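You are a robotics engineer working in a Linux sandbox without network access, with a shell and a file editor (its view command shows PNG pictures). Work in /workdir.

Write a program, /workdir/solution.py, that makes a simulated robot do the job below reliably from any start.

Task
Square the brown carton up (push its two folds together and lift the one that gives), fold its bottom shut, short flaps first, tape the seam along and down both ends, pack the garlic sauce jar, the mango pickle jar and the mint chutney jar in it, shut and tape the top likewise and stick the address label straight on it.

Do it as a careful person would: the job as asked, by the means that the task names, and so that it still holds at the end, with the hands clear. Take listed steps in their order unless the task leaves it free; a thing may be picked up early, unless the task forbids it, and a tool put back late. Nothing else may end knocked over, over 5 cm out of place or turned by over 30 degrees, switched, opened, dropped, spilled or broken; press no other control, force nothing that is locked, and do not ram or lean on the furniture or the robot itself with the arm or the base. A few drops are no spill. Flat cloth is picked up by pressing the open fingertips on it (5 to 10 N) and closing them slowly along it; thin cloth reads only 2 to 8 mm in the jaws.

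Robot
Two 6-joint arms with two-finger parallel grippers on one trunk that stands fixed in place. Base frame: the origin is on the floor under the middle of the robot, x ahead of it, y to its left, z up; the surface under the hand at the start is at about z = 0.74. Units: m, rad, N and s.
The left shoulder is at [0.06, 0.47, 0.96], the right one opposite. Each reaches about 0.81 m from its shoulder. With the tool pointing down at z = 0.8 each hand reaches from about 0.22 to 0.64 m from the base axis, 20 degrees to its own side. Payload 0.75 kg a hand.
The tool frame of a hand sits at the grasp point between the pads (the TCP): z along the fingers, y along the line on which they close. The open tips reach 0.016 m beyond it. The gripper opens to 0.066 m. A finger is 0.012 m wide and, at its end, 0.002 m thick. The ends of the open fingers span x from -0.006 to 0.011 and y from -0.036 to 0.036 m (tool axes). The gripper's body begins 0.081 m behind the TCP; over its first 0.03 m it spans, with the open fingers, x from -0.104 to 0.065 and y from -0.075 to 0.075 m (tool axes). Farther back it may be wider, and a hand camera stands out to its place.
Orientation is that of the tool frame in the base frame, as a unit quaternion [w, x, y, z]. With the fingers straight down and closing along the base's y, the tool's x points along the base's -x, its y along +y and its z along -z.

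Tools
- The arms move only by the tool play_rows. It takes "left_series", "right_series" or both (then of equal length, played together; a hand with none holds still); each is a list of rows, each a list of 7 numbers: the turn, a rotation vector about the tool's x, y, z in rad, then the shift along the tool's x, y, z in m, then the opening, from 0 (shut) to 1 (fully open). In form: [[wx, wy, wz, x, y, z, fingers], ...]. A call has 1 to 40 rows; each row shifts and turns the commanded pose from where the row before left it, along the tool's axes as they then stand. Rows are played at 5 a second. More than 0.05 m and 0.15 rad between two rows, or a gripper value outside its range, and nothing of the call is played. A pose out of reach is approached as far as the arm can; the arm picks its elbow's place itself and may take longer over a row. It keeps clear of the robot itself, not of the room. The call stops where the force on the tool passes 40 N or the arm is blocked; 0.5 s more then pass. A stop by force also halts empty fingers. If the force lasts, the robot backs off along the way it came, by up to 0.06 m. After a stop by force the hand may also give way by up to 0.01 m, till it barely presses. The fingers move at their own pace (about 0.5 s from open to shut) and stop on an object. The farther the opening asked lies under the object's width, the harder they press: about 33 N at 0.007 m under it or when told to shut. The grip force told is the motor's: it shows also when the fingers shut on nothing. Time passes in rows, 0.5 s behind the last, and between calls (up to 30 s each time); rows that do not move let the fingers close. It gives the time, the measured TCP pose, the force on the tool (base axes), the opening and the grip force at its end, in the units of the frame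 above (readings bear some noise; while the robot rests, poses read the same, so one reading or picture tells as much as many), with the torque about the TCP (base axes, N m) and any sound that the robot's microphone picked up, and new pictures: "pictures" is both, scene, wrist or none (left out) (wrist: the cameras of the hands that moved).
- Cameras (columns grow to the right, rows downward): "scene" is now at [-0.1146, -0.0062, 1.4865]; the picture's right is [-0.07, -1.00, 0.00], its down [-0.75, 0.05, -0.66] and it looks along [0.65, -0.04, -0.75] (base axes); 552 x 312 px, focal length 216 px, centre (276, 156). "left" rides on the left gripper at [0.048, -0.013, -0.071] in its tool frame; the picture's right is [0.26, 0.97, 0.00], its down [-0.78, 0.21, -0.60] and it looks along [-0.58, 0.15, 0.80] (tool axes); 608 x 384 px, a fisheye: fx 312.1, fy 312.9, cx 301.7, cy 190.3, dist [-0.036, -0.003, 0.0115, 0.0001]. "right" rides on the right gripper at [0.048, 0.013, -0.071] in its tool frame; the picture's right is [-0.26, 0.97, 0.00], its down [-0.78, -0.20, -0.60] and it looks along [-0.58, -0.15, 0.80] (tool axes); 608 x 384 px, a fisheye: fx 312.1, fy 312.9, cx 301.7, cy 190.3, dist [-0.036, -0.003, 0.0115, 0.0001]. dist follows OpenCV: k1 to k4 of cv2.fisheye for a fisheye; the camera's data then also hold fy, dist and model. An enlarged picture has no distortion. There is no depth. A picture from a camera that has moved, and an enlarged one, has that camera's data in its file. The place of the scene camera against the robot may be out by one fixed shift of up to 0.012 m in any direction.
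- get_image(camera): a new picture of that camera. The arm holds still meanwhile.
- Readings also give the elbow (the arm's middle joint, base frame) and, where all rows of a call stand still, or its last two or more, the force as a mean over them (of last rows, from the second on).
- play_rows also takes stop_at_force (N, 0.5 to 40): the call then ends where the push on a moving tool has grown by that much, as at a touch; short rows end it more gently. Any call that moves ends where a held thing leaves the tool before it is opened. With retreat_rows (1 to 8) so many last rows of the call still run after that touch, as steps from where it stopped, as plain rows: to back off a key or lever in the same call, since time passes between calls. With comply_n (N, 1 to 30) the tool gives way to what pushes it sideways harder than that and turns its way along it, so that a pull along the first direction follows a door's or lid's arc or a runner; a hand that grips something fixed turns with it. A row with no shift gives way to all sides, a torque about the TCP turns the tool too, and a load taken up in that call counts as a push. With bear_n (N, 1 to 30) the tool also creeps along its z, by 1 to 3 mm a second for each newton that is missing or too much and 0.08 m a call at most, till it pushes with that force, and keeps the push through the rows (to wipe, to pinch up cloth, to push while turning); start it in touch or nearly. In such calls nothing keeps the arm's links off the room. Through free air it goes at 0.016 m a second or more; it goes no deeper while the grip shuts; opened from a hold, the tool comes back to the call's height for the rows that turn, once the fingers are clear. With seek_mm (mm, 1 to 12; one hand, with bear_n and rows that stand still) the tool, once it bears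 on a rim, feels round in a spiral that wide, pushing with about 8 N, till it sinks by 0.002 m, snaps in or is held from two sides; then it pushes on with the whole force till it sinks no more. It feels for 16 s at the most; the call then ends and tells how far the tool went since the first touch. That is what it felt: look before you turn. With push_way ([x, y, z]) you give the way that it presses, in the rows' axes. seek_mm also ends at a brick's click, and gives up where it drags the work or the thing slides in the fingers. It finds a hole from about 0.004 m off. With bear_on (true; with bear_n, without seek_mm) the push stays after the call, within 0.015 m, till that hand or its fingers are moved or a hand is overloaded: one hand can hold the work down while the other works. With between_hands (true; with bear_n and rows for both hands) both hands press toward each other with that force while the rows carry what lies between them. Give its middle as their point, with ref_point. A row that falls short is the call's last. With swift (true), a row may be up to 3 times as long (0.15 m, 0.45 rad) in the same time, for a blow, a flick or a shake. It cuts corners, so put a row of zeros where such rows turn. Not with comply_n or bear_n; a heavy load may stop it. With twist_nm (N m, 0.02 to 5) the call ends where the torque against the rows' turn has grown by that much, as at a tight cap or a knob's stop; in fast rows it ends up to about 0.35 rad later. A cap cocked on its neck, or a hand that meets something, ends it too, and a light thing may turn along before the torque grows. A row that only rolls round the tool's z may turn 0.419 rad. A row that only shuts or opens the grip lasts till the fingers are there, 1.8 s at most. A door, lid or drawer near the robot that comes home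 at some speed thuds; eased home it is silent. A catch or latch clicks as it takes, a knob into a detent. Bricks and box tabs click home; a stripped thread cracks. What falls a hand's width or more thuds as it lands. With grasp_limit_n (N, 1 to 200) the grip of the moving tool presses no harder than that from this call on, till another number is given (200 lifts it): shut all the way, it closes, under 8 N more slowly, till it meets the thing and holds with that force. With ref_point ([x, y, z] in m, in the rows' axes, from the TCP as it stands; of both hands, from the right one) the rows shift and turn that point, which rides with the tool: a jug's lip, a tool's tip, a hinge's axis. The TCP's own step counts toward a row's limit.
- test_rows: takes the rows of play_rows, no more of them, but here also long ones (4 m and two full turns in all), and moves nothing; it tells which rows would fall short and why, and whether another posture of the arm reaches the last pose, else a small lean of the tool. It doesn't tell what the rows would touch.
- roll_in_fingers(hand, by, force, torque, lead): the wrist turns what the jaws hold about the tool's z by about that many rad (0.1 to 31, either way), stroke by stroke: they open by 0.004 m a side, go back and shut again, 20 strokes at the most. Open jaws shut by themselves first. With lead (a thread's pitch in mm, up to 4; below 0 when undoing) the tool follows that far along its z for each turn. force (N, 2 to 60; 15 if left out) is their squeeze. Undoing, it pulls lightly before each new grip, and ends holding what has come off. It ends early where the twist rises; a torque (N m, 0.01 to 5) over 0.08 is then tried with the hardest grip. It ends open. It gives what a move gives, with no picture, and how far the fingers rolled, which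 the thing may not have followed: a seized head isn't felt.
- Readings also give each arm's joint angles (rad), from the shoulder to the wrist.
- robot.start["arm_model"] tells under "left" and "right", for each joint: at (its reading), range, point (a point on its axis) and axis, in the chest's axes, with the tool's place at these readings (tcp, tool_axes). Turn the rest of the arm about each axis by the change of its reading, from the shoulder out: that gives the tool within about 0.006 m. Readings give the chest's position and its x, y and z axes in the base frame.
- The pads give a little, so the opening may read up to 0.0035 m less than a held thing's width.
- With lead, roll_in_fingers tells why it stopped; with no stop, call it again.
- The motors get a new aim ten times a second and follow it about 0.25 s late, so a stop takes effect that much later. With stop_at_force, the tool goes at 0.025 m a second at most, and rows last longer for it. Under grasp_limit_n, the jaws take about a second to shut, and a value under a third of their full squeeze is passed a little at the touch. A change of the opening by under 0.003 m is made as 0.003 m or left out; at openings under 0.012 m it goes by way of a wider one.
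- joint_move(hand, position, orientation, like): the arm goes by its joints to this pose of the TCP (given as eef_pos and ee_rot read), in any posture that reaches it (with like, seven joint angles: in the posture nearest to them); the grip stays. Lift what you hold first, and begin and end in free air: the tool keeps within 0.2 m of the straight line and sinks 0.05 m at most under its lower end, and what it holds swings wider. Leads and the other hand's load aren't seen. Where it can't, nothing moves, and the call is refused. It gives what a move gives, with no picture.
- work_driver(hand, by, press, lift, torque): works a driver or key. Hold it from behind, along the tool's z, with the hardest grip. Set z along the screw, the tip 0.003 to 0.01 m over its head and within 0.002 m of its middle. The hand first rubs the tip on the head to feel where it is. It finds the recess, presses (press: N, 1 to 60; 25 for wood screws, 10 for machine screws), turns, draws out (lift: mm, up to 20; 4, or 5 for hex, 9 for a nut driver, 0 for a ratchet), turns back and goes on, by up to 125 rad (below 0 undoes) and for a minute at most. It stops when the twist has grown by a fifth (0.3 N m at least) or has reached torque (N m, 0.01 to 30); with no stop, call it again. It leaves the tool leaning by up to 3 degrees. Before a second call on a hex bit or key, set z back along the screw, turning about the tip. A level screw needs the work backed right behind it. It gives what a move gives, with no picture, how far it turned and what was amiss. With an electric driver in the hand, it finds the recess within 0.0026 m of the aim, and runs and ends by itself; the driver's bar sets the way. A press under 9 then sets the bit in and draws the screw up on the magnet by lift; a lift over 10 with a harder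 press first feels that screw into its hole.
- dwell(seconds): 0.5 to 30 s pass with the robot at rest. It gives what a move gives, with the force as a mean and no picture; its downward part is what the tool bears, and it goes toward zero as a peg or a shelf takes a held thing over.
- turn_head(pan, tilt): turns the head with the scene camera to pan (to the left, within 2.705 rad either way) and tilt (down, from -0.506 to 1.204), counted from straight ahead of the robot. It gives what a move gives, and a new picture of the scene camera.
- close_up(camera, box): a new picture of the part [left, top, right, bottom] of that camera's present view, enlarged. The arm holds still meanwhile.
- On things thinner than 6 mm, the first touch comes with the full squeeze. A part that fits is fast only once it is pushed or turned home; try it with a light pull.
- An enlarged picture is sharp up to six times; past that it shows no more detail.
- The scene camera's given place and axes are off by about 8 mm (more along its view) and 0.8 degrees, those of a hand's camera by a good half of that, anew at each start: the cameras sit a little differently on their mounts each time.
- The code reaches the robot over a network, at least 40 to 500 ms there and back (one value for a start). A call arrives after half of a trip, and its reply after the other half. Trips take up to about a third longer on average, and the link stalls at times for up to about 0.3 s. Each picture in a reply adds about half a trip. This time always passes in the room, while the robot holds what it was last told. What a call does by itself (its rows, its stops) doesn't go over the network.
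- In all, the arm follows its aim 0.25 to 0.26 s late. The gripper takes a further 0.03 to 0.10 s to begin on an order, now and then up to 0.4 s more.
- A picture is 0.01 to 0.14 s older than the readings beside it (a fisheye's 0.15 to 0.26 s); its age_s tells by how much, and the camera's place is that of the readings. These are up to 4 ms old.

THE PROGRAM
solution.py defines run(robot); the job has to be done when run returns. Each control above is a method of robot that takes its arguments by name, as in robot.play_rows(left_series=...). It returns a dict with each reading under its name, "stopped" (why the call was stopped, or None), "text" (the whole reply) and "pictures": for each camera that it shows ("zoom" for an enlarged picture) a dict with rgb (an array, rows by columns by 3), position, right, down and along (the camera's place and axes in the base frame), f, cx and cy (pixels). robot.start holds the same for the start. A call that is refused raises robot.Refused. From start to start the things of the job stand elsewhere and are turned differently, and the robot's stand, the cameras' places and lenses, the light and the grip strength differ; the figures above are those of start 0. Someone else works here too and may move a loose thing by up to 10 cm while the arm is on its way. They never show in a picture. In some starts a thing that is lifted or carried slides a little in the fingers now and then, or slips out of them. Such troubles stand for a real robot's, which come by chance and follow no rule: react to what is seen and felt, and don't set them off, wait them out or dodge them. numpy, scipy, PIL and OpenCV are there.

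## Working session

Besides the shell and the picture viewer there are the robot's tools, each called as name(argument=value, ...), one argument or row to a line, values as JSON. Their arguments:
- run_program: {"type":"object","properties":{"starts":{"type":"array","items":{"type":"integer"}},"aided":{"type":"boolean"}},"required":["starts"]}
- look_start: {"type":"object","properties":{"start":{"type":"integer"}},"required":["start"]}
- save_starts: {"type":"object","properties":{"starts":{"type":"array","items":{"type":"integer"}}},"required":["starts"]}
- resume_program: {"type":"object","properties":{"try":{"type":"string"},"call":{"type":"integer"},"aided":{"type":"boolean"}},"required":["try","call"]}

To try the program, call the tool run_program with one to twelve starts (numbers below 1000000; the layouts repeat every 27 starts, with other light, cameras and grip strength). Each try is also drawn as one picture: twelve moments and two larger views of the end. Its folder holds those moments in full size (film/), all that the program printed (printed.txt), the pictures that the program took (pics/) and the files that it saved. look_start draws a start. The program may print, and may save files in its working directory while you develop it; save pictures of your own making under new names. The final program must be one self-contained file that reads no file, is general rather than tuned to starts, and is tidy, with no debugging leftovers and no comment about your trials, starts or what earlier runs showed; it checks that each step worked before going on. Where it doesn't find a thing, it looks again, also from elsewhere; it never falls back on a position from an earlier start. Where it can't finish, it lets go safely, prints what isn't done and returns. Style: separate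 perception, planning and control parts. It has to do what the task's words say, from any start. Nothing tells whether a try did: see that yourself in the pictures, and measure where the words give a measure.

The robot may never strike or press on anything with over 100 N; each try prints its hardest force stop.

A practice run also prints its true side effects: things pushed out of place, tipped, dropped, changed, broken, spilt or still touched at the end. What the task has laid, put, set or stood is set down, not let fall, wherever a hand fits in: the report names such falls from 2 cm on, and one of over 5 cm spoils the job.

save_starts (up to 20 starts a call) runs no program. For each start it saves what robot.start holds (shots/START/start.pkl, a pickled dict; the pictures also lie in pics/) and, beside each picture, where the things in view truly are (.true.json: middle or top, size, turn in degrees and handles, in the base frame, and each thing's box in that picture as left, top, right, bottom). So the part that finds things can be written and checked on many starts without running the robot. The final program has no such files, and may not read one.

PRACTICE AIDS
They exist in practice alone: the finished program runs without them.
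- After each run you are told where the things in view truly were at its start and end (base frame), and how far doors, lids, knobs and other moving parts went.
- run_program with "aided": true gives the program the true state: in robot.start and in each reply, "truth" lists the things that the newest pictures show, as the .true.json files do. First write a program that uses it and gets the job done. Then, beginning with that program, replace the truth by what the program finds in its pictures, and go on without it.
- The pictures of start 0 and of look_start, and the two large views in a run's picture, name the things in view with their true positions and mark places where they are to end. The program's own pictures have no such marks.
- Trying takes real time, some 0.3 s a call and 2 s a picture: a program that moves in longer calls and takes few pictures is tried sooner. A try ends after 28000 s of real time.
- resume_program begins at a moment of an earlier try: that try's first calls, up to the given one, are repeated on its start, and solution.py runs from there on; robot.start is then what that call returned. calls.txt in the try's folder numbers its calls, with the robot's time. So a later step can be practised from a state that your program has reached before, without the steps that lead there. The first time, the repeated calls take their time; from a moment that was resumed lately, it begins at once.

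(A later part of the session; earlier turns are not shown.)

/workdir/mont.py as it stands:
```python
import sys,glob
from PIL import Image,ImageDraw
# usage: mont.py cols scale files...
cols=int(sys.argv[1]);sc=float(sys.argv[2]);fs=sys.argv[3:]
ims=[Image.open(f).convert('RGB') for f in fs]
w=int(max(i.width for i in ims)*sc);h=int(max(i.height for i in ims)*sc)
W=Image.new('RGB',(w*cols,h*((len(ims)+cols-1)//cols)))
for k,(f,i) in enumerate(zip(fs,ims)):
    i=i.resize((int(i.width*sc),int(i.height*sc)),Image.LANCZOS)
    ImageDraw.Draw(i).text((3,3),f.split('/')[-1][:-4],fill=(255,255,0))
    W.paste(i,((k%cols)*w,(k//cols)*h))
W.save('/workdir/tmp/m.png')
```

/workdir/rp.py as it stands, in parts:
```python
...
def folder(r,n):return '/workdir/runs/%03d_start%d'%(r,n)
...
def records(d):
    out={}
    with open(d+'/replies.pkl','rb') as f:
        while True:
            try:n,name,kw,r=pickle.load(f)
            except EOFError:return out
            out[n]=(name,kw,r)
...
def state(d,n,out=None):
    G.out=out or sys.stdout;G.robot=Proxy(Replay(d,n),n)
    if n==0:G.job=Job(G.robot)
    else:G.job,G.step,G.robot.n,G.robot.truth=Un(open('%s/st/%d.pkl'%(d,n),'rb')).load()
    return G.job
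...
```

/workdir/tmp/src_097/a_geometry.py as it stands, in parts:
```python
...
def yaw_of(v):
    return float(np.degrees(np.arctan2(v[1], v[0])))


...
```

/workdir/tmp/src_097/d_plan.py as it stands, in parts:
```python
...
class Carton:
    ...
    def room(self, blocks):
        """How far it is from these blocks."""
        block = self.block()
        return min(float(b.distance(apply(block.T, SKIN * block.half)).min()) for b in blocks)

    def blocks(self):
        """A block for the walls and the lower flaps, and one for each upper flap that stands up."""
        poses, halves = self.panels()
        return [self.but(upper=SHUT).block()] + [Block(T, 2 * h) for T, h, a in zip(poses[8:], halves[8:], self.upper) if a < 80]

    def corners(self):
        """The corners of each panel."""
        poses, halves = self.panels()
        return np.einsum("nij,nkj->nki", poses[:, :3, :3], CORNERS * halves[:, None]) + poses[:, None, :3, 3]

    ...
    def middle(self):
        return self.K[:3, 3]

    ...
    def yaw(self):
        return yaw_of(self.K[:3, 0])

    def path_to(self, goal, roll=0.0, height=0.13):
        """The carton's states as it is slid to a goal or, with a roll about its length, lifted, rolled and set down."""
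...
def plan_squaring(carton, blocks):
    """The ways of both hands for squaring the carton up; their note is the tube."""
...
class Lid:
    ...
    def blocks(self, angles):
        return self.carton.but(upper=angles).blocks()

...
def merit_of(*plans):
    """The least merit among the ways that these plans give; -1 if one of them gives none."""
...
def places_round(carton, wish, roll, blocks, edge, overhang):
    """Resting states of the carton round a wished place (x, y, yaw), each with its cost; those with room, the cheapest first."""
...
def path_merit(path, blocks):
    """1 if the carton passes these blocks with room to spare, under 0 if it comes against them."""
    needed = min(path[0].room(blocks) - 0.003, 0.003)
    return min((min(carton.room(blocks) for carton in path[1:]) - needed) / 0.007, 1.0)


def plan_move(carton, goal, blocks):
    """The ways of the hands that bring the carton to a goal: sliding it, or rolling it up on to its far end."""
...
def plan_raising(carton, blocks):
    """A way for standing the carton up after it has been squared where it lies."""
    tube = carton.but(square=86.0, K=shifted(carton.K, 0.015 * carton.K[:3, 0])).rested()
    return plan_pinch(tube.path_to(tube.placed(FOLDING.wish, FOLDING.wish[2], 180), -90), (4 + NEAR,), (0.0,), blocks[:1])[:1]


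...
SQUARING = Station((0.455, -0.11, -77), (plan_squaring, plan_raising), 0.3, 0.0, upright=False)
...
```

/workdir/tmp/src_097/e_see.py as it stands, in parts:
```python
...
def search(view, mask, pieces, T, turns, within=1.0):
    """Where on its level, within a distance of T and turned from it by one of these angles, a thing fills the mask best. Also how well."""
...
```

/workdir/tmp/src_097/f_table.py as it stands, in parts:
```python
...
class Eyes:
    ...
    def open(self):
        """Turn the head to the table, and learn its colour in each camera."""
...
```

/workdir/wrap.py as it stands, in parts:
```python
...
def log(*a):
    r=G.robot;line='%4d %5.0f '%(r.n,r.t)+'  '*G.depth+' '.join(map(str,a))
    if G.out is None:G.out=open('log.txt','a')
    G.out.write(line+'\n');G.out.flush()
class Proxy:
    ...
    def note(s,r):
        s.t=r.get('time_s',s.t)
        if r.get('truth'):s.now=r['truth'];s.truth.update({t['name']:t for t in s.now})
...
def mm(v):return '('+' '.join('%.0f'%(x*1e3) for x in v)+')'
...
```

```bash
cd /workdir && cat src/f_table.py && cat src/c_space.py && grep -n "def ease" -A14 src/a_geometry.py
```

```text
from e_see import *

# ======================================================================
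# Perception: the cameras and the table
# ======================================================================

class Eyes:
    """Takes pictures, and gives them as views from where the cameras truly are."""

    def __init__(self, robot, arms):
        self.robot, self.arms = robot, arms
        self.calibration = self.lens = self.tint = None

    def open(self):
        """Turn the head to the table, and learn its colour in each camera."""
        start = self.robot.start
        mounts = {h: np.linalg.inv(read_pose(start, h)) @ camera_pose(start["pictures"][h]) for h in HANDS}
        pictures = {"scene": self.arms.take(self.robot.turn_head(pan=-0.1, tilt=0.9))["pictures"]["scene"]}
        self.calibration = Calibration(mounts, camera_pose(pictures["scene"]))
        pictures.update({h: self._picture(h) for h in HANDS})
        self.lens = {name: View(picture, None, 0.0) for name, picture in pictures.items()}
        pictures["scene"] = self._picture("scene", *WHOLE_TABLE)
        self.tint = {name: table_tint([picture]) for name, picture in pictures.items()}

    def joints(self, name):
        return None if name == "scene" else self.arms.read_joints(name)

    def place(self, name):
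        return self.calibration.camera(name, self.joints(name))

    def _picture(self, name, point=None, half=None):
        if point is None or name != "scene":
            return self.arms.take(self.robot.get_image(camera=name))["pictures"][name]
        lens, T = self.lens[name], self.place(name)
        size = np.array(lens.rgb.shape[1::-1])
        reach = np.minimum(half * lens.f[0] / np.linalg.norm(point - T[:3, 3]) * size / size[0], size / 2)
        centre = np.clip(lens.project(point, T), reach, size - reach)
        box = np.clip(np.r_[centre - reach, centre + reach], 0, np.r_[size, size])
        return self.arms.take(self.robot.close_up(camera=name, box=box.tolist()))["pictures"]["zoom"]

    def look(self, name, point=None, half=None):
        """A view through a camera; through the scene camera, of this much to either side of a point."""
        picture = self._picture(name, point, half)
        given = self.calibration.given_scene if name == "scene" else camera_pose(picture)
        return View(picture, self.place(name) @ np.linalg.inv(given) @ camera_pose(picture), self.tint[name])


WHOLE_TABLE = (np.array([0.48, -0.08, 0.76]), 0.85)
BOARD_SIZE, LABEL_HEIGHT = np.array([0.23, 0.11, 0.009]), 0.075
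UNSEEN = [standing([0.7, 0], 0, [1.0, 2.4, 0.11]), standing([0.9, -0.1], 0, [0.6, 0.9, 0.28])]
CLUTTER = [standing([0.7, 0.8], 0, [0.5, 0.7, 0.04]), standing([0.7, -1.0], 0, [1.0, 0.7, 0.05]), standing([1.0, 0], 0, [0.44, 2.4, 0.14])]


class Table:
    """Where the things on the table were last seen."""

    def __init__(self, eyes):
        self.eyes = eyes
        self.edge = self.carton = self.gun = self.label = self.board = self.leaflet = None
        self.jars, self.packed = {}, []
        self.perhaps = []

    # ---- as obstacles

    def jar_posts(self, but=()):
        return [jar_post(foot) for name, foot in self.jars.items() if name not in (*but, *self.eyes.arms.held())]

    def blocks(self, but=()):
        """Blocks round all things but the carton, those named and those in the hands."""
        blocks = CLUTTER + self.jar_posts(but)
        if "board" not in but:
            blocks.append(standing(self.board[:3, 3], yaw_of(self.board[:3, 0]), BOARD_SIZE))
        blocks.append(Block(self.leaflet @ pose([0.0965, 0, 0.121], rot(Y, 30)), [0.046, 0.42, 0.306]))
        middle, length, height = (0.033, 0.118, LABEL_HEIGHT - 0.004) if "label" in but else (0.021, 0.142, LABEL_HEIGHT)
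        blocks.append(standing(apply(self.label, middle * X), yaw_of(self.label[:3, 0]), [length, 0.12, height]))
        if "tape gun" not in (*but, *self.eyes.arms.held()):
            blocks += gun_blocks(self.gun)
        return blocks

    def all_blocks(self, but=()):
        return UNSEEN if self.carton is None else self.blocks(but) + [self.carton.block()]

    # ---- finding things

    def locate(self, look, T, within, turn):
        """The pose of a thing that was within this distance and turn of T. If it is not seen there, look wider, and from the hands."""
        for camera, reach in (("scene", within), ("scene", within + 0.15), ("left", within + 0.15), ("right", within + 0.15)):
            U = look.find(self.eyes.look(camera, T[:3, 3], max(1.9 * (look.size + reach), 0.2)), T, reach, turn)
            if U is not None and camera == "scene" and reach > 0.05:
                closer = look.find(self.eyes.look(camera, U[:3, 3], max(1.6 * look.size, 0.2)), U, 0.03, 7)
                U = U if closer is None else closer
            if U is not None:
                return U
        raise Trouble(f"the {look.name} is not to be seen")

    def survey(self):
        """Find everything, knowing only which part of the table each thing is kept on."""
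        view = self.eyes.look("scene", *WHOLE_TABLE)
        self.edge = find_edge(view)

        def anywhere(look, middle, within, turn):
            T = pose(middle, np.eye(3))
            U = look.find(view, T, within, turn)
            return self.locate(look, T, within, turn) if U is None else self.locate(look, U, 0.03, 7)

        self.leaflet = anywhere(LEAFLET_LOOK, [0.7, -0.1, TABLE], 0.25, 35)
        self.gun = anywhere(GUN_LOOK, [0.47, -0.44, GUN_HEIGHT], 0.22, 56)
        self.label = anywhere(LABEL_LOOK, [0.54, 0.23, TABLE + LABEL_HEIGHT], 0.22, 56)
        self.jars = {name: anywhere(look, [0.38, 0.24, TABLE + BOARD_SIZE[2]], 0.25, 0)[:3, 3] for name, look in JAR_LOOKS.items()}
        feet = np.array(list(self.jars.values()))
        row = np.linalg.svd(feet - feet.mean(axis=0))[2][0]
        self.board = pose([*feet.mean(axis=0)[:2], TABLE], rot(Z, yaw_of(row)))
        self.carton = lying_flat([0.45, -0.1], -90)
        self.find_carton(0.3, 60, sure=0.3)

    def ground(self, point):
        """The spot under a point where a jar would stand."""
        on_board = (np.abs(apply(np.linalg.inv(self.board), point)[:2]) < BOARD_SIZE[:2] / 2).all()
        return np.array([point[0], point[1], TABLE + BOARD_SIZE[2] * on_board])

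    def find_jar(self, name, hand=None):
        """Find a jar again, through a hand's camera if that sees it. Gives how far it was from where it was thought to be."""
        old = self.jars[name]
        foot = find_lid(self.eyes.look(hand), old) if hand else None
        if foot is None:
            foot = self.locate(JAR_LOOKS[name], pose(old, np.eye(3)), 0.03, 0)[:3, 3]
            if self.ground(foot)[2] != old[2]:
                foot = self.locate(JAR_LOOKS[name], pose(self.ground(foot), np.eye(3)), 0.03, 0)[:3, 3]
        self.jars[name] = foot
        return float(np.linalg.norm(self.jars[name] - old))

    def note_jar(self, name, foot):
        """Note where a jar has been stood, on the table or in the carton."""
        self.jars[name] = foot
        if (np.abs(apply(np.linalg.inv(self.carton.K), foot)) < HALF).all():
            self.packed.append(name)
            del self.jars[name]

    def jar_stands(self, foot, hand):
        """Whether a hand's camera sees a jar stand on this spot."""
        return find_lid(self.eyes.look(hand), foot) is not None

    def spots(self):
        """Spots between the arms where a jar can stand, on the table or on the board."""
        grid = np.array([self.ground([x, y, 0]) for x in np.arange(self.edge + 0.045, 0.5, 0.02) for y in np.arange(-0.1, 0.13, 0.02)])
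        beyond = (np.abs(apply(np.linalg.inv(self.board), grid)[:, :2]) - BOARD_SIZE[:2] / 2).max(axis=1)
        return grid[np.abs(beyond) > JAR_RADIUS + 0.008]

    def find_gun(self, hand=None):
        old = self.gun
        U = GUN_LOOK.find(self.eyes.look(hand), old, 0.04, 7) if hand else None
        self.gun = self.locate(GUN_LOOK, old, 0.03, 35) if U is None else U
        return float(np.linalg.norm(apply(self.gun, GUN_GRIP[:3, 3]) - apply(old, GUN_GRIP[:3, 3])))

    def label_at(self, place, within=0.03, turn=7):
        """The label's pose if the scene camera sees it near this place, or None."""
        return LABEL_LOOK.find(self.eyes.look("scene", place[:3, 3], 0.2), place, within, turn)

    def find_label(self, hand):
        """Find the label again. The hand's camera sees it edge on, and can only tell that it is still there."""
        old, seen = self.label, self.label_at(self.label)
        if seen is not None or LABEL_LOOK.find(self.eyes.look(hand), old, 0.04, 7) is None:
            self.label = self.locate(LABEL_LOOK, old, 0.03, 35) if seen is None else seen
        return float(np.linalg.norm(apply(self.label, LABEL_PINCH) - apply(old, LABEL_PINCH)))

    def expect(self, carton, *others):
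        """Note how the carton is going to be, and how else it may turn out."""
        self.carton, self.perhaps = carton, others

    def find_carton(self, within=0.05, turn=28, sure=0.72):
        """Find the carton again, within this distance and turn of a state that it is expected in, till so much of its outline matches."""
        states, matches = [self.carton, *self.perhaps], [(None, 0.0)]
        for camera, reach, swing in (("scene", within, turn), ("scene", within + 0.15, 90), ("left", 0.2, 90), ("right", 0.2, 90)):
            view = self.view_of_carton(None, camera, 1.8 * max(reach - 0.05, 0))
            found = [search_carton(view, state, reach, np.linspace(-swing, swing, 2 * (swing // 7) + 1)) for state in states]
            found = [c for c, score in sorted(found, key=lambda f: -f[1])[:3] if score > 0.4]
            if found and camera == "scene" and reach > 0.05:
                view = self.view_of_carton(found[0])
            matches += [match_carton(view, c) for c in found]
            carton, share = max(matches, key=lambda match: match[1])
            if share > (sure if (camera, reach) == ("scene", within) else 0.7 * sure):
                return self.expect(carton)
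        raise Trouble("the carton is not to be seen as it should be")

    def find_all(self):
        for name in self.jars:
            self.find_jar(name)
        self.find_gun()
        self.find_carton()

    def view_of_carton(self, carton=None, camera="scene", more=0.0):
        carton = carton or self.carton
        return self.eyes.look(camera, carton.middle(), 1.35 * np.linalg.norm(carton.block().half) + more)

    def carton_is_still(self):
        """Whether what the hands leave to be seen of the carton is where it was."""
        carton, share = fit_carton(self.view_of_carton(), self.carton, 0.008)
        return share > 0.25 and alike(carton.K, self.carton.K)

    def find_grip(self, grip):
        """How the gun lies in the right hand, which took it with this grip."""
        hand = self.eyes.arms.pose("right")
        seen, share = fit_grip(self.eyes.look("scene", (hand @ np.linalg.inv(grip))[:3, 3], 0.3), hand, grip)
        if share < 0.25:
            raise Trouble("the tape gun does not lie in the hand as it should")
        return seen

    def seam_is_taped(self):
        """Whether the lid is more orange all along its seam than beside it."""
        view, lid = self.view_of_carton(), Lid(self.carton)

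        def orange(ys):
            points = np.array([[[x, y, CARD / 2] for y in np.r_[ys, -ys]] for x in np.linspace(0.097, -0.097, 11)])
            return np.median(view.sample(view.tint[..., 1], view.project(apply(lid.T, points))), axis=1)

        on_tape = np.linspace(0.007, 0.017, 5)
        return bool((orange(on_tape) - orange(on_tape + 0.028) > 0.3).all())

    def confirm_label(self, place):
        """See that the label lies straight at this place on the carton."""
        seen = self.label_at(place, 0.04, 21)
        if seen is None or not alike(seen, pose(seen[:3, 3], place[:3, :3]), 1.4):
            raise Trouble("the label is not seen to lie straight on the carton")
from a_geometry import *

# ======================================================================
# Planning: free space
# ======================================================================

TABLE = 0.74
STRETCHED = 0.55  # The elbow's angle below which the joints' friction reads like a hard push.
BENT = 0.25  # The wrist's angle from which rows move it as they are meant to.
HOME = {"left": pose([0.25, 0.42, 1.08], axes(lean(X, 10), x=-X)), "right": pose([0.25, -0.42, 1.08], axes(lean(X, 10), x=-X))}


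class Block:
    """A box that the arms keep clear of."""

    def __init__(self, T, size):
        self.T, self.half = T, np.asarray(size, float) / 2

    def distance(self, points):
        d = np.abs((points - self.T[:3, 3]) @ self.T[:3, :3]) - self.half
        return np.linalg.norm(np.maximum(d, 0), axis=1) + np.minimum(d.max(axis=1), 0)


class Post(Block):
    """An upright cylinder that the arms keep clear of."""

    def __init__(self, foot, radius, height):
        super().__init__(pose(foot + Z * height / 2, np.eye(3)), [2 * radius, 2 * radius, height])

    def distance(self, points):
        p = points - self.T[:3, 3]
        d = np.column_stack([np.hypot(p[:, 0], p[:, 1]), np.abs(p[:, 2])]) - self.half[1:]
        return np.linalg.norm(np.maximum(d, 0), axis=1) + np.minimum(d.max(axis=1), 0)


def standing(middle, yaw, size):
    """A block that stands on the table."""
    return Block(pose([middle[0], middle[1], TABLE + size[2] / 2], rot(Z, yaw)), size)


PLATFORM = Block(pose([-0.125, 0, 0.7], np.eye(3)), [0.6, 1.24, 0.28])
TABLE_TOP = Block(pose([0.7, 0, TABLE - 0.1], np.eye(3)), [1.1, 3.0, 0.2])

FINGER_BALLS = np.array([[0.0, 0.001, 0.010, 0.006], [0.0, 0.005, -0.006, 0.011], [0.0, 0.017, -0.064, 0.016]]
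                        + [[s * x, y, z, 0.012] for s in (-1, 1) for x, y, z in ((0.009, 0.012, -0.027), (0.016, 0.017, -0.05))])
HAND_BALLS = np.array([[0, y, -0.088, 0.02] for y in (-0.04, -0.013, 0.013, 0.04)]
                      + [[x, y, -0.087, 0.013] for x in (-0.009, 0.009) for y in (-0.064, 0.064)]
                      + [[0.052, y, -0.081, 0.013] for y in (-0.013, 0.013)]
                      + [[x, y, z, 0.015] for x, z in ((-0.094, -0.11), (-0.075, -0.121)) for y in (-0.009, 0.009)]
                      + [[-0.045, 0, -0.128, 0.016], [-0.005, 0, -0.118, 0.028], [0, 0, -0.16, 0.032], [0, 0, -0.2, 0.04]])
FINGERS = 2 * len(FINGER_BALLS)


def hand_balls(T, opening, load=None):
    """Balls (x, y, z, radius) that fill a hand at this pose, the fingers first, and what it holds."""
    finger = FINGER_BALLS + [0, opening * JAW / 2, 0, 0]
    balls = np.vstack([finger, finger * [1, -1, 1, 1], HAND_BALLS] + ([] if load is None else [load]))
    return np.column_stack([apply(T, balls[:, :3]), balls[:, 3]])


def arm_balls(hand, q, opening, load=None):
    elbow, wrist, T = links(hand, q)
    t = np.linspace(0, 1, 7)[:, None]
    line = np.vstack([wrist + t[1:] * (elbow - wrist), elbow + t[1:5] * (SHOULDER[hand] - elbow)])
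    return np.vstack([hand_balls(T, opening, load), np.column_stack([line, np.full(len(line), 0.038)])])


def room_gap(balls, blocks):
    return min((float((b.distance(balls[:, :3]) - balls[:, 3]).min()) for b in blocks), default=1.0)


def ball_gap(a, b):
    return float((np.linalg.norm(a[:, None, :3] - b[:, :3], axis=2) - a[:, 3:] - b[:, 3]).min())


def own_gap(hand, balls):
    """How far a hand and its load are from the platform and from the foot and upper part of their own arm."""
    foot = np.array([[*(SHOULDER[hand] - k * Z), r] for k, r in ((0, 0.06), (0.07, 0.08))])
    return min(room_gap(balls, [PLATFORM]), ball_gap(balls[:-10], np.vstack([foot, balls[-3:]])))


def ease(q):
    """How far a posture is from the arm's limits, in rad: joint ends, full stretch and a straight wrist."""
    return min((q - JOINT_LOW).min(), (JOINT_HIGH - q).min(), (q[2] - STRETCHED) * 0.7, abs(q[4]) * 0.7)


def joint_path(hand, q, poses, margin=0.09, jump=1.2):
    """The unbroken joint path that leads on from q through a list of poses, or None."""
    path = [q]
    for T in poses:
        q = inverse(hand, T, path[-1])
        if not within_limits(q, margin) or np.abs(q - path[-1]).max() > jump:
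            return None
        path.append(q)
    return path


def joint_paths(hand, poses):
    """The joint paths through a list of poses, one for each way of the wrist."""
    return list(filter(None, (joint_path(hand, q, poses[1:]) for q in postures(hand, poses[0]) if within_limits(q))))


def between(a, b, step=0.08):
    n = int(np.abs((b - a) * [1.5, 1.5, 1, 0.6, 0.6, 0.4]).max() / step) + 2
    return [a + (b - a) * t for t in np.linspace(0, 1, n)]


def legs(a, b):
    """The joint angles to pass on the way from a to b. Rows stick where the wrist is straight, so no other joint moves meanwhile."""
    if a[4] * b[4] >= 0:
        return [b]
    straight = a + (b - a) * a[4] / (a[4] - b[4])
    return [straight + np.eye(6)[4] * np.clip(q[4], -BENT, BENT) for q in (a, b)] + [b]


def find_route(start, goal, gap, wanted=0.03):
    """Joint angles to pass on the way to a goal so that gap(q) stays near what is wanted or what the ends allow."""
    ends = [(q, min(gap(q), wanted)) for q in (start, goal)]

    def free(a, b):
        for q in itertools.chain(*itertools.starmap(between, itertools.pairwise([a] + legs(a, b)))):
            needed = min(wanted, *(g + 0.03 * np.abs(q - e).max() for e, g in ends)) - 0.004
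            if gap(q) < needed:
                return False
        return True

    if free(start, goal):
        return legs(start, goal)
    rng = np.random.default_rng(0)
    trees = [[[start]], [[goal]]]
    for turn in range(600):
        grown, other = trees[turn % 2], trees[1 - turn % 2]
        mix = rng.uniform()
        q = start * mix + goal * (1 - mix) + [0, -0.3, -0.1, 0, 0, 0] + rng.normal(size=6) * (0.2 + turn / 600)
        q = np.clip(q, np.maximum(JOINT_LOW + 0.1, [-9, -9, STRETCHED + 0.25, -9, -9, -9]), JOINT_HIGH - 0.1)
        branch = min(grown, key=lambda b: np.abs(b[-1] - q).sum() + 0.5 * len(b))
        if abs(q[4]) < BENT or gap(q) < wanted or not free(branch[-1], q):
            continue
        grown.append(branch + [q])
        for rest in sorted(other, key=lambda b: np.abs(b[-1] - q).sum() + 0.5 * len(b))[:2]:
            if free(q, rest[-1]):
                route = grown[-1] + rest[::-1]
                return [q for a, b in itertools.pairwise(route if turn % 2 == 0 else route[::-1]) for q in legs(a, b)]
    raise Trouble("there is no free way for the arm")
```

```bash
cd /workdir && ls runs/097_start1109/st | sort -n | tr '\n' ' ' && cat > tmp/q4.py <<'E'
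import sys;sys.path.insert(0,"/workdir")
from rp import *
d=folder(97,1109)
job=state(d,168,open('/dev/null','w'));t=job.table;B=t.blocks();print('edge',t.edge,'board',t.board[:3,3],yaw_of(t.board[:3,0]),'leaflet',t.leaflet[:3,3],'label',t.label[:3,3])
c=t.carton
print('room',[round(c.room([b]),3) for b in B])
for cost,g in places_round(c,SQUARING.wish,-90,B,t.edge,0.05)[:70]:
    try:
        l,r=plan_squaring(g,B);s='%.2f %.2f ease %.2f q2 %.2f shift %.2f'%(l.merit,r.merit,min(map(ease,l.path))/.25,min(q[2] for q in l.path),l.note.shift)
    except Trouble:s='none'
    print('%.2f'%cost,mm(g.middle()),round(g.yaw()),'over %.0f'%(1000*(t.edge-g.corners()[...,0].min())),s,'raise %.2f'%merit_of(lambda:plan_raising(g,B)),'path %.2f'%path_merit(c.path_to(g),B),'move %.2f'%merit_of(lambda:plan_move(c,g,B)))
E
python3 tmp/q4.py
```

```text
2.pkl 16.pkl 81.pkl 89.pkl 125.pkl 133.pkl 168.pkl 187.pkl 194.pkl 201.pkl 208.pkl 216.pkl edge 0.30000000000000016 board [0.4288 0.1986 0.74  ] 79.93538860719408 leaflet [ 0.7505 -0.1236  0.74  ] label [0.6127 0.1157 0.815 ]
room [0.509, 0.231, 0.168, 0.154, 0.233, 0.312, 0.137, 0.14, 0.11, 0.024, 0.107, 0.094]
0.05 (470 -125 746) -77 over -13 none raise 0.74 path 1.00 move -1.00
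0.05 (455 -125 746) -77 over 2 none raise 0.41 path 1.00 move -1.00
0.06 (455 -140 746) -77 over 2 0.03 0.87 ease 0.91 q2 1.27 shift 0.08 raise 0.41 path 1.00 move -1.00
0.07 (440 -140 746) -77 over 17 0.31 0.87 ease 0.86 q2 1.33 shift 0.08 raise 0.31 path 1.00 move -1.00
0.07 (470 -140 746) -77 over -13 none raise 0.74 path 1.00 move -1.00
0.07 (455 -110 746) -77 over 2 none raise 0.41 path 1.00 move -1.00
0.08 (440 -125 746) -84 over -2 none raise 0.31 path 1.00 move -1.00
0.08 (455 -125 746) -84 over -17 none raise 0.31 path 1.00 move -1.00
0.08 (440 -125 746) -77 over 17 -0.01 0.87 ease 0.89 q2 1.39 shift 0.08 raise 0.31 path 1.00 move -1.00
0.08 (425 -140 746) -77 over 32 0.37 0.93 ease 0.86 q2 1.35 shift 0.08 raise 0.31 path 1.00 move -1.00
0.09 (455 -155 746) -77 over 2 0.25 0.87 ease 0.90 q2 1.20 shift 0.08 raise 0.41 path 1.00 move -1.00
0.09 (440 -155 746) -77 over 17 0.31 0.87 ease 0.83 q2 1.25 shift 0.08 raise 0.31 path 1.00 move -1.00
0.09 (470 -155 746) -77 over -13 -0.03 0.87 ease 0.97 q2 1.13 shift 0.08 raise 0.74 path 1.00 move -1.00
0.10 (455 -140 746) -84 over -17 none raise 0.31 path 1.00 move -1.00
0.10 (455 -140 746) -70 over 18 0.37 0.93 ease 0.60 q2 1.29 shift 0.08 raise 0.86 path 1.00 move -1.00
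0.10 (440 -140 746) -84 over -2 none raise 0.31 path 1.00 move -1.00
0.10 (470 -140 746) -70 over 3 0.31 0.87 ease 0.60 q2 1.26 shift 0.08 raise 0.86 path 1.00 move -1.00
0.10 (485 -125 746) -70 over -12 -0.07 0.87 ease 0.69 q2 1.27 shift 0.08 raise 0.86 path 1.00 move -1.00
0.10 (455 -125 746) -70 over 18 0.20 0.78 ease 0.57 q2 1.36 shift 0.11 raise 0.86 path 1.00 move -1.00
0.11 (425 -155 746) -77 over 32 0.37 0.93 ease 0.83 q2 1.27 shift 0.08 raise 0.31 path 1.00 move -1.00
0.11 (410 -140 746) -77 over 47 0.37 0.93 ease 0.81 q2 1.40 shift 0.08 raise 0.31 path 1.00 move -1.00
0.12 (425 -125 746) -77 over 32 0.16 0.78 ease 0.80 q2 1.43 shift 0.11 raise 0.31 path 1.00 move -1.00
0.12 (485 -155 746) -77 over -28 -0.02 0.77 ease 0.60 q2 0.77 shift 0.08 raise 0.86 path 1.00 move -1.00
0.12 (425 -140 746) -84 over 13 -0.06 0.87 ease 1.16 q2 1.32 shift 0.08 raise 0.21 path 1.00 move -1.00
0.12 (485 -140 746) -70 over -12 0.19 0.87 ease 0.67 q2 1.20 shift 0.08 raise 0.86 path 1.00 move -1.00
0.12 (455 -170 746) -77 over 2 0.31 0.87 ease 0.89 q2 1.11 shift 0.08 raise 0.41 path 1.00 move -1.00
0.12 (470 -125 746) -70 over 3 0.12 0.87 ease 0.63 q2 1.33 shift 0.08 raise 0.86 path 1.00 move -1.00
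0.12 (440 -170 746) -77 over 17 0.37 0.93 ease 0.88 q2 1.14 shift 0.08 raise 0.31 path 1.00 move -1.00
0.12 (470 -170 746) -77 over -13 0.15 0.75 ease 0.66 q2 1.01 shift 0.11 raise 0.74 path 1.00 move -1.00
0.12 (425 -125 746) -84 over 13 none raise 0.21 path 1.00 move -1.00
0.12 (485 -140 746) -77 over -28 none raise 0.86 path 1.00 move -1.00
0.13 (455 -155 746) -84 over -17 -0.01 0.87 ease 0.60 q2 0.79 shift 0.08 raise 0.31 path 1.00 move -1.00
0.13 (455 -155 746) -70 over 18 0.38 1.00 ease 0.66 q2 1.18 shift 0.08 raise 0.86 path 1.00 move -1.00
0.13 (440 -140 746) -70 over 33 0.36 1.00 ease 0.62 q2 1.31 shift 0.08 raise 0.75 path 1.00 move -1.00
0.13 (410 -155 746) -77 over 47 0.44 1.00 ease 0.85 q2 1.28 shift 0.08 raise 0.31 path 1.00 move -1.00
0.13 (440 -155 746) -84 over -2 none raise 0.31 path 1.00 move -1.00
0.13 (440 -155 746) -70 over 33 0.44 1.00 ease 0.60 q2 1.24 shift 0.08 raise 0.75 path 1.00 move -1.00
0.13 (470 -155 746) -70 over 3 0.37 0.93 ease 0.64 q2 1.15 shift 0.08 raise 0.86 path 1.00 move -1.00
0.13 (485 -125 746) -77 over -28 none raise 0.81 path 1.00 move -1.00
0.13 (425 -170 746) -77 over 32 0.44 1.00 ease 0.90 q2 1.15 shift 0.08 raise 0.31 path 1.00 move -1.00
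0.13 (485 -170 746) -77 over -28 0.04 0.80 ease 0.69 q2 0.84 shift 0.08 raise 0.86 path 1.00 move -1.00
0.14 (440 -125 746) -91 over -16 -0.17 0.78 ease 0.40 q2 0.87 shift 0.11 raise 0.10 path 1.00 move -1.00
0.14 (425 -125 746) -91 over -1 none raise -0.04 path 1.00 move -1.00
0.14 (440 -140 746) -91 over -16 -0.06 0.93 ease 0.66 q2 0.87 shift 0.08 raise 0.10 path 1.00 move -1.00
0.14 (440 -110 746) -84 over -2 none raise 0.31 path 1.00 move -1.00
0.14 (410 -140 746) -84 over 28 0.31 0.87 ease 1.11 q2 1.37 shift 0.08 raise 0.03 path 1.00 move -1.00
0.14 (425 -155 746) -84 over 13 0.12 0.87 ease 1.14 q2 1.25 shift 0.08 raise 0.21 path 1.00 move -1.00
0.14 (425 -155 746) -70 over 48 0.37 0.93 ease 0.61 q2 1.26 shift 0.08 raise 0.42 path 1.00 move -1.00
0.14 (485 -155 746) -70 over -12 0.31 0.87 ease 0.64 q2 1.12 shift 0.08 raise 0.86 path 1.00 move -1.00
0.15 (410 -125 746) -84 over 28 -0.06 0.87 ease 1.14 q2 1.44 shift 0.08 raise 0.03 path 1.00 move -1.00
0.15 (410 -170 746) -77 over 47 0.44 1.00 ease 0.83 q2 1.21 shift 0.08 raise 0.31 path 1.00 move -1.00
0.15 (455 -185 746) -77 over 2 0.31 0.80 ease 0.88 q2 1.02 shift 0.08 raise 0.41 path 1.00 move -1.00
0.15 (425 -140 746) -70 over 48 0.08 0.93 ease 0.65 q2 1.33 shift 0.08 raise 0.42 path 1.00 move -1.00
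0.15 (500 -140 746) -70 over -27 -0.10 0.87 ease 0.73 q2 1.13 shift 0.08 raise 0.86 path 1.00 move -1.00
0.15 (440 -185 746) -77 over 17 0.37 0.92 ease 0.87 q2 1.05 shift 0.08 raise 0.31 path 1.00 move -1.00
0.15 (470 -185 746) -77 over -13 0.25 0.62 ease 0.86 q2 0.95 shift 0.08 raise 0.74 path 1.00 move -1.00
0.15 (425 -140 746) -91 over -1 -0.12 0.87 ease 0.67 q2 0.88 shift 0.08 raise -0.01 path 1.00 move -1.00
0.15 (485 -140 746) -63 over 1 none raise 0.86 path 1.00 move -1.00
0.16 (455 -170 746) -84 over -17 0.09 0.76 ease 0.30 q2 0.66 shift 0.08 raise 0.31 path 1.00 move -1.00
0.16 (455 -170 746) -70 over 18 0.44 0.95 ease 0.64 q2 1.09 shift 0.08 raise 0.86 path 1.00 move -1.00
0.16 (440 -110 746) -91 over -16 none raise 0.10 path 1.00 move -1.00
0.16 (455 -140 746) -63 over 31 0.07 0.87 ease 0.19 q2 1.32 shift 0.08 raise 0.86 path 1.00 move -1.00
0.16 (485 -110 746) -70 over -12 none raise 0.86 path 1.00 move -1.00
0.16 (440 -170 746) -84 over -2 0.04 0.87 ease 1.04 q2 1.11 shift 0.08 raise 0.31 path 1.00 move -1.00
0.16 (470 -170 746) -84 over -32 0.16 0.78 ease 0.23 q2 0.63 shift 0.08 raise 0.31 path 1.00 move -1.00
0.16 (440 -170 746) -70 over 33 0.44 1.00 ease 0.58 q2 1.16 shift 0.08 raise 0.75 path 1.00 move -1.00
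0.16 (470 -170 746) -70 over 3 0.37 0.77 ease 0.63 q2 1.07 shift 0.08 raise 0.86 path 1.00 move -1.00
0.16 (470 -155 746) -84 over -32 0.16 0.87 ease 0.29 q2 0.65 shift 0.08 raise 0.31 path 1.00 move -1.00
0.16 (455 -155 746) -91 over -31 0.14 0.93 ease 0.21 q2 0.63 shift 0.08 raise 0.27 path 1.00 move -1.00
0.16 (455 -155 746) -63 over 31 0.13 0.84 ease 0.29 q2 1.23 shift 0.05 raise 0.86 path 1.00 move -1.00
```

```bash
cd /workdir && cat > tmp/q2.py <<'E'
import sys;sys.path.insert(0,"/workdir")
from rp import *
d=folder(97,1109);R=records(d)
for n in list(range(98,112))+list(range(142,157)):
    name,kw,r=R[n]
    if isinstance(r,str) or 'left_eef_pos' not in r: print(n,name,r if isinstance(r,str) else '');continue
    print(n,name,len(kw.get('left_series',kw.get('right_series',[]))),np.round(np.array(r['left_eef_pos'])*1000),r['left_wrist_force'],r['left_joint angles'][3],np.round(np.array(r['right_eef_pos'])*1000),r['right_wrist_force'],(r['stopped'] or '')[:30])
E
python3 tmp/q2.py; python3 mont.py 2 1 runs/097_start1109/film/0[3-6]*.png
```

```text
98 play_rows 1 [482.  12. 757.] [22.9, -20.9, -1.4] 0.675 [ 482. -322.  777.] [-4.3, -1.1, -0.9] 
99 play_rows 1 [484.  14. 757.] [20.8, -17.9, -0.9] 0.675 [ 484. -319.  776.] [-13.1, -6.1, 4.7] 
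100 play_rows 2 [486.  16. 757.] [18.8, -14.8, -0.7] 0.677 [ 485. -317.  778.] [1.3, -5.2, -8.3] 
101 play_rows 2 [489.  19. 757.] [17.7, -10.4, -0.1] 0.677 [ 485. -314.  780.] [-1.5, -8.2, -10.6] 
102 play_rows 2 [491.  22. 757.] [17.2, -8.4, 0.6] 0.679 [ 487. -311.  783.] [0.5, -12.2, -10.0] 
103 play_rows 2 [494.  25. 757.] [16.7, -5.4, 0.7] 0.679 [ 488. -306.  786.] [-1.8, -14.8, -9.3] 
104 play_rows 2 [494.  25. 757.] [14.5, -3.8, 2.6] 0.681 [ 490. -304.  791.] [-1.5, -19.5, -7.4] 
105 play_rows 2 [496.  28. 757.] [15.6, -2.5, 2.5] 0.681 [ 492. -300.  798.] [-1.9, -22.0, -5.9] 
106 play_rows 2 [497.  29. 757.] [13.7, -0.4, 1.3] 0.681 [ 493. -296.  810.] [-2.9, -23.5, -5.3] 
107 play_rows 3 [497.  30. 757.] [12.1, 0.6, 2.3] 0.682 [ 494. -291.  824.] [-3.3, -21.7, -3.0] 
108 play_rows 3 [497.  30. 757.] [11.4, 1.4, 2.7] 0.682 [ 494. -284.  841.] [-2.0, -18.5, -1.9] 
109 play_rows 5 [496.  33. 758.] [7.3, -6.2, 0.7] 0.677 [ 491. -284.  844.] [-7.3, -3.5, 2.0] stopped in row 3 (left hand): 
110 joint_move 0 [496.  34. 757.] [-2.2, 2.5, 7.0] 0.679 [ 491. -284.  844.] [-5.3, -3.1, 2.0] 
111 joint_move 0 [496.  34. 757.] [-2.8, 2.2, 6.9] 0.679 [ 492. -285.  843.] [0.2, -0.5, 3.4] 
142 play_rows 1 [481.  16. 757.] [-10.7, 9.7, -2.1] 0.682 [ 476. -316.  777.] [1.4, 0.3, -0.9] 
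143 play_rows 2 [483.  18. 757.] [0.6, 0.3, -2.6] 0.682 [ 476. -312.  777.] [5.8, -3.0, -1.9] 
144 play_rows 2 [485.  20. 757.] [1.7, 1.5, -2.7] 0.682 [ 477. -310.  779.] [-1.5, -5.3, -8.9] 
145 play_rows 2 [487.  23. 757.] [2.5, 2.3, -1.7] 0.682 [ 477. -306.  782.] [-2.4, -8.1, -8.5] 
146 play_rows 2 [489.  26. 757.] [3.1, 2.7, -0.4] 0.682 [ 479. -302.  784.] [-1.2, -9.1, -7.7] 
147 play_rows 2 [491.  28. 757.] [4.5, 4.4, 1.2] 0.682 [ 481. -299.  788.] [-1.9, -14.3, -8.1] 
148 play_rows 2 [494.  32. 757.] [5.0, 5.9, 1.2] 0.682 [ 483. -294.  793.] [-1.7, -17.3, -7.4] 
149 play_rows 2 [495.  34. 757.] [4.4, 7.1, 1.5] 0.682 [ 485. -290.  802.] [-1.6, -18.7, -4.5] 
150 play_rows 2 [495.  33. 757.] [4.7, 7.2, -0.6] 0.684 [ 483. -278.  813.] [-3.0, -14.7, -3.3] 
151 play_rows 5 [484.  23. 777.] [25.4, -22.1, -8.3] 0.805 [ 477. -273.  860.] [-1.2, -3.3, -8.6] 
152 play_rows 5 [484. -10. 839.] [2.6, 0.2, -7.8] 0.806 [ 477. -295.  890.] [14.6, 0.6, -4.5] 
153 play_rows 5 [486. -40. 852.] [-21.9, 29.1, -1.5] 0.757 [ 479. -301.  918.] [13.3, -7.0, -1.5] 
154 play_rows 5 [518. -40. 856.] [12.4, -7.7, -1.8] 0.757 [ 490. -307.  921.] [5.8, -2.7, -1.4] stopped in row 5 (left hand): 
155 joint_move 0 [516. -38. 848.] [0.3, -1.1, 4.1] 0.763 [ 489. -307.  920.] [6.4, -1.2, -2.0] 
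156 joint_move 0 [517. -38. 847.] [6.0, -4.9, 3.2] 0.764 [ 489. -308.  919.] [-0.1, -1.1, 3.8] 
```

```bash
cd /workdir && cat > tmp/q5.py <<'E'
import sys;sys.path.insert(0,"/workdir")
from rp import *
import re
out=[]
for d in sorted(glob.glob('/workdir/runs/09[3-7]_start*')):
    if not os.path.exists(d+'/log.txt'):continue
    L=open(d+'/log.txt').read().split('\n');R=records(d)
    for i,l in enumerate(L):
        if 'touch_folds slack' in l:
            n=int(l.split()[0]);nxt=next((x for x in L[i+1:] if 'find_carton' in x),None)
            if not nxt:continue
            m=int(nxt.split()[0]);rs=[R[c][2] for c in range(n,m) if R[c][0]=='play_rows' and not isinstance(R[c][2],str)][:-3]
            if not rs:continue
            g=re.search(r'\((-?\d+) (-?\d+) (\d+)\) y(-?[\d.]+)',L[i-2] if 'find_carton' in L[i-2] else L[i-1])
            out.append((int(d.split('start')[1])%27,d[-13:],L[i-1].split('start')[-1],g[0] if g else '','q2 %.2f F %.0f R q2 %.2f F %.0f'%(min(r['left_joint angles'][3] for r in rs),max(np.linalg.norm(r['left_wrist_force']) for r in rs),min(r['right_joint angles'][3] for r in rs),max(np.linalg.norm(r['right_wrist_force']) for r in rs)),re.search(r'sq\d+',nxt)[0],'STOP' if any(r['stopped'] for r in rs) else ''))
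for o in sorted(out):print(*o)
E
python3 tmp/q5.py; cat dry.py
```

```text
0 /094_start297  l::0.44 r::1.00  q2 1.23 F 20 R q2 1.25 F 29 sq88 
0 /095_start297  l::0.44 r::1.00  q2 1.23 F 20 R q2 1.25 F 28 sq88 
0 097_start1107  l::0.44 r::1.00  q2 1.22 F 22 R q2 1.24 F 29 sq87 
1 /093_start271  l::0.37 r::0.93 (486 -140 746) y-79.0 q2 0.89 F 25 R q2 1.25 F 21 sq86 
2 /093_start272  l::0.19 r::1.00 (474 -159 746) y-90.2 q2 0.65 F 35 R q2 1.62 F 24 sq85 
2 /094_start272  l::0.08 r::0.93 (473 -158 746) y-91.3 q2 0.77 F 34 R q2 1.74 F 22 sq84 
2 /094_start272  l::0.16 r::1.00 (474 -159 746) y-90.2 q2 0.64 F 16 R q2 1.75 F 23 sq2 
2 /095_start326  l::0.07 r::0.93 (474 -160 746) y-90.4 q2 0.81 F 28 R q2 1.71 F 25 sq83 
2 097_start1109  l::0.16 r::1.00 (473 -159 746) y-90.6 q2 0.68 F 31 R q2 1.73 F 24 sq2 STOP
2 097_start1109  l::0.24 r::1.00 (472 -154 746) y-91.3 q2 0.68 F 36 R q2 1.76 F 19 sq2 STOP
3 /094_start300  l::0.32 r::0.26 (474 -95 746) y-79.8 q2 1.20 F 23 R q2 1.23 F 22 sq87 
4 /094_start301  l::0.22 r::0.18 (443 -158 746) y-78.1 q2 0.80 F 25 R q2 1.42 F 22 sq88 
4 097_start1111  l::0.14 r::0.15 (442 -159 746) y-78.7 q2 0.97 F 25 R q2 1.45 F 22 sq87 
5 /095_start329  l::0.32 r::0.93 (459 -161 746) y-87.5 q2 0.96 F 27 R q2 1.74 F 27 sq85 
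6 /093_start276  l::0.44 r::0.41  q2 1.17 F 19 R q2 1.74 F 28 sq86 
7 /094_start304  l::0.36 r::0.30 (448 -41 746) y-89.7 q2 1.46 F 20 R q2 1.45 F 28 sq82 
7 /095_start304  l::0.44 r::0.20 (448 -45 746) y-88.9 q2 1.46 F 19 R q2 1.44 F 26 sq82 
8 /093_start278  l::0.31 r::0.47 (472 -57 746) y-76.4 q2 1.37 F 19 R q2 0.94 F 28 sq87 
8 /094_start278  l::0.31 r::0.55 (471 -55 746) y-76.9 q2 1.37 F 18 R q2 0.95 F 28 sq88 
8 /095_start278  l::0.31 r::0.42 (473 -55 746) y-76.3 q2 1.37 F 19 R q2 0.93 F 30 sq88 
8 097_start1115  l::0.37 r::0.34 (472 -56 746) y-75.9 q2 1.42 F 18 R q2 1.05 F 25 sq86 
9 /094_start306  l::0.25 r::0.83 (453 -108 746) y-80.9 q2 1.21 F 20 R q2 1.55 F 23 sq84 
10 /095_start334  l::0.28 r::0.39 (443 -129 746) y-76.5 q2 1.24 F 20 R q2 1.42 F 24 sq87 
11 /095_start335  l::0.44 r::0.90 (461 -112 746) y-73.2 q2 1.32 F 19 R q2 1.34 F 24 sq86 
12 /094_start309  l::0.33 r::0.93 (440 -183 746) y-79.8 q2 0.85 F 28 R q2 1.60 F 25 sq86 
12 /095_start309  l::0.37 r::0.93 (454 -169 746) y-84.3 q2 0.75 F 30 R q2 1.57 F 24 sq85 
12 097_start1119  l::0.44 r::1.00 (469 -154 746) y-85.9 q2 0.84 F 29 R q2 1.58 F 26 sq82 
13 /095_start337  l::0.44 r::0.94 (457 -111 746) y-79.3 q2 1.28 F 21 R q2 1.45 F 25 sq84 
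15 /093_start285  l::0.44 r::1.00 (436 -114 746) y-80.9 q2 1.35 F 20 R q2 1.59 F 26 sq84 
16 /093_start286  l::0.37 r::0.93 (450 -103 746) y-82.7 q2 1.37 F 17 R q2 1.61 F 30 sq86 
16 /094_start286  l::0.44 r::1.00 (454 -103 746) y-80.8 q2 1.31 F 19 R q2 1.49 F 27 sq84 
16 097_start1123  l::0.44 r::1.00 (452 -104 746) y-81.4 q2 1.31 F 21 R q2 1.50 F 24 sq88 
17 /094_start314  l::0.31 r::0.87 (429 -129 746) y-75.9 q2 1.43 F 20 R q2 1.74 F 33 sq84 
18 /093_start288  l::0.11 r::0.36 (439 -211 746) y-81.4 q2 0.69 F 30 R q2 1.79 F 16 sq2 
18 /093_start288  l::0.23 r::0.26 (442 -217 746) y-78.2 q2 0.68 F 29 R q2 1.67 F 30 sq88 
18 /095_start342  l::0.10 r::0.25 (442 -212 746) y-82.3 q2 0.65 F 32 R q2 1.79 F 13 sq2 
18 /095_start342  l::0.17 r::0.13 (443 -217 746) y-79.0 q2 0.65 F 32 R q2 1.67 F 27 sq84 
19 /095_start343  l::0.25 r::0.40 (459 -65 746) y-79.0 q2 1.45 F 22 R q2 1.31 F 25 sq85 
20 /093_start290  l::0.31 r::0.66 (443 -122 746) y-80.5 q2 1.37 F 23 R q2 1.74 F 31 sq87 
20 /094_start290  l::0.06 r::0.72 (443 -123 746) y-82.7 q2 1.35 F 21 R q2 1.76 F 29 sq86 
20 097_start1127  116   227 settle right FAILED miss (2 1 3)   q2 1.37 F 13 R q2 1.84 F 14 sq2 
20 097_start1127  l::0.31 r::0.45  q2 1.32 F 20 R q2 1.74 F 30 sq86 
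21 /093_start291  l::0.25 r::0.57  q2 0.83 F 24 R q2 1.18 F 28 sq83 
22 /095_start346  l::0.31 r::0.86 (472 -157 746) y-77.3 q2 0.83 F 27 R q2 1.25 F 21 sq87 
22 097_start1129  l::0.31 r::0.30 (458 -160 746) y-78.6 q2 0.88 F 17 R q2 1.45 F 15 sq2 
22 097_start1129  l::0.31 r::0.58 (459 -158 746) y-76.9 q2 0.93 F 25 R q2 1.31 F 23 sq88 
23 /093_start293  l::0.31 r::0.42  q2 0.86 F 28 R q2 1.20 F 22 sq86 
23 /093_start293  l::0.31 r::0.65 (483 -114 746) y-81.2 q2 0.95 F 20 R q2 1.30 F 20 sq2 
23 097_start1103  l::0.31 r::0.62 (484 -114 746) y-82.3 q2 0.92 F 26 R q2 1.17 F 23 sq86 
24 /093_start294  l::0.37 r::0.46  q2 1.01 F 22 R q2 1.21 F 26 sq82 
24 /093_start294  l::0.37 r::0.61  q2 1.12 F 21 R q2 1.30 F 20 sq2 
24 /094_start294  l::0.37 r::0.38  q2 0.92 F 25 R q2 1.20 F 26 sq87 
24 /094_start294  l::0.37 r::0.48  q2 1.01 F 17 R q2 1.36 F 29 sq2 
24 /094_start294  l::0.37 r::0.61  q2 1.11 F 12 R q2 1.34 F 19 sq2 
24 097_start1131   94   173 settle right FAILED miss (-2 -1 -3)   q2 1.10 F 23 R q2 1.24 F 27 sq87 
25 /093_start295   98   160 settle right FAILED miss (-0 -0 -1)   q2 1.35 F 20 R q2 1.55 F 25 sq82 
25 097_start1105  l::0.31 r::0.47 (456 -109 746) y-78.6 q2 1.40 F 19 R q2 1.62 F 28 sq86 
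"""Kinematic dry run with believed perception: python3 dry.py LAYOUT.."""
import sys,os,json,pickle,time
import wrap
from wrap import *
class Fake:
    class Refused(Exception):pass
    def __init__(s,n):
        s.start=pickle.load(open(f'/workdir/shots/{n}/start.pkl','rb'));s.t=0
        s.th={t['name']:t for c in('left','right','scene') for t in json.load(open(f'/workdir/shots/{n}/pics/000_{c}.true.json'))['things']}
        for k in range(102,113):
            if k%27==n and os.path.exists(f'/workdir/runs/081_start{k}/cal.pkl'):s.th={**pickle.load(open(f'/workdir/runs/081_start{k}/cal.pkl','rb'))['truth'],**s.th}
        import glob
        for d in sorted(glob.glob('/workdir/runs/0[89][569]*_start*')+glob.glob('/workdir/runs/09*_start*')):
            if int(d.split('start')[1])%27==n and os.path.exists(d+'/replies.pkl'):
                with open(d+'/replies.pkl','rb') as f:
                    for _ in range(8):
                        r=pickle.load(f)[3]
                        if not isinstance(r,str):s.th={**{t['name']:t for t in r.get('truth',[])},**s.th}
                break
        s.th.setdefault('carton leaflet',dict(name='carton leaflet',centre=[0.8,-0.1,0],yaw=-90))
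        if 'red tape gun' not in s.th:print('no gun');s.th['red tape gun']=dict(name='red tape gun',centre=[0.477,-0.486,0],yaw=10)
        s.q={h:np.array(s.start[h+'_joint angles'])[[0,1,3,4,5,6]] for h in HANDS};s.g={h:1 for h in HANDS}
        s.T={h:forward(h,s.q[h]) for h in HANDS};s.m=dict(s.q)
    def reply(s,**k):
        r=dict(time_s=round(s.t,1),stopped=None,text='heard: rip',pictures={})
        for h in HANDS:
            T=forward(h,s.m[h]);x,y,z,w=Rotation.from_matrix(T[:3,:3]).as_quat()
            r.update({h+'_eef_pos':list(T[:3,3]),h+'_ee_rot':[w,x,y,z],h+'_finger_gap':max(s.g[h]*JAW,G.width.get(h,0)),h+'_joint angles':list(np.insert(s.m[h],2,0))})
        r.update(k);return r
    def play_rows(s,left_series=None,right_series=None,**k):
        for h,rows in zip(HANDS,(left_series,right_series)):
            for r in rows or []:
                assert len(rows)<=40 and np.linalg.norm(r[:3])<=0.15 and np.linalg.norm(r[3:6])<=0.05 and 0<=r[6]<=1,r
                s.T[h]=s.T[h]@pose(r[3:6],rot_exp(r[:3]));q=inverse(h,s.T[h],s.q[h])
                if not within_limits(q,0):log('LIMIT',h,q);continue
                if np.abs(q-s.q[h]).max()>0.7:log('JUMP',h,s.q[h],q)
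                s.q[h]=q;s.g[h]=r[6];sag,band=joint_lag(h,q);s.m[h]=np.clip(s.m[h],q+sag-band,q+sag+band)
                if r[6]>0.1:G.width[h]=0
        s.t+=0.2*len(left_series or right_series)+0.9
        return s.reply()
    def joint_move(s,hand,position,orientation,like=None):
        w,x,y,z=orientation;s.T[hand]=pose(position,Rotation.from_quat([x,y,z,w]).as_matrix());s.q[hand]=inverse(hand,s.T[hand],np.array(like)[[0,1,3,4,5,6]]);s.t+=0.9;return s.reply()
    def dwell(s,seconds):s.t+=seconds;return s.reply()
G.width={};G.save=False
def look_round(s):
    s.home();th=G.robot.r.th;t=s.table;P=lambda n,z,dy=0:pose([*th[n]['centre'][:2],z],rot(Z,th[n]['yaw']+dy))
    t.edge=pickle.load(open('/workdir/tmp/edges.pkl','rb'))[G.n][0] if os.path.exists('/workdir/tmp/edges.pkl') else 0.25
    t.gun=s.gun_place=P('red tape gun',GUN_HEIGHT);t.label=P('address label',TABLE+LABEL_HEIGHT,90);t.board=P('preserves board',TABLE)
    t.leaflet=P('carton leaflet',TABLE,90);t.leaflet=t.leaflet@pose([-0.088,0,0],np.eye(3))
    t.jars={n:np.array(th[n]['centre'])-0.033*Z for n in LIDS}
    K=true_carton(list(th.values()))[0];t.carton=lying_flat(K[:3,3],yaw_of(K[:3,0]));log(desc(t.carton),t.edge,short(t.leaflet),yaw_of(t.leaflet[:3,0]),yaw_of(t.label[:3,0]))
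    s.eyes.look=lambda *a:None
    class Cal:mount=lambda s,h:None
    s.eyes.calibration=Cal()
Job.look_round=look_round
Table.find_grip=lambda s,g:drooped(g,8)
Table.seam_is_taped=lambda s:True
def push(s,key,feel,times=1.0,shift=(0,0)):
    goal,p=s.at(key,*shift);s.arms.trace(right=s.arms.bearing('right',[goal],p*times,s.spot),speed=0.04);s.depths.append(0.0);return True
Roller.push=push
def find_carton(s,*a):s.perhaps=();log('carton',desc(s.carton))
Table.find_carton=find_carton;Table.carton_is_still=lambda s:True
Table.find_jar=Table.find_gun=Table.find_label=lambda *a:0.0
Table.label_at=lambda *a:None;Table.jar_stands=lambda *a:True;Table.confirm_label=lambda *a:None
_g=Arms.grasp
def grasp(s,hand,name,least,most,*a,**k):G.width[hand]=(least+most)/2;return _g(s,hand,name,least,most,*a,**k)
Arms.grasp=grasp
Job.lift_fold=lambda s,tube:(20,0.048)
if __name__=='__main__':
    for n in map(int,sys.argv[1:]):
        os.makedirs(f'/workdir/tmp/dry{n}',exist_ok=True);os.chdir(f'/workdir/tmp/dry{n}');G.out=open('log.txt','w');G.n=n;G.step=0;G.order=-1;G.depth=0;print('layout',n);run(Fake(n),{'until':99})
```

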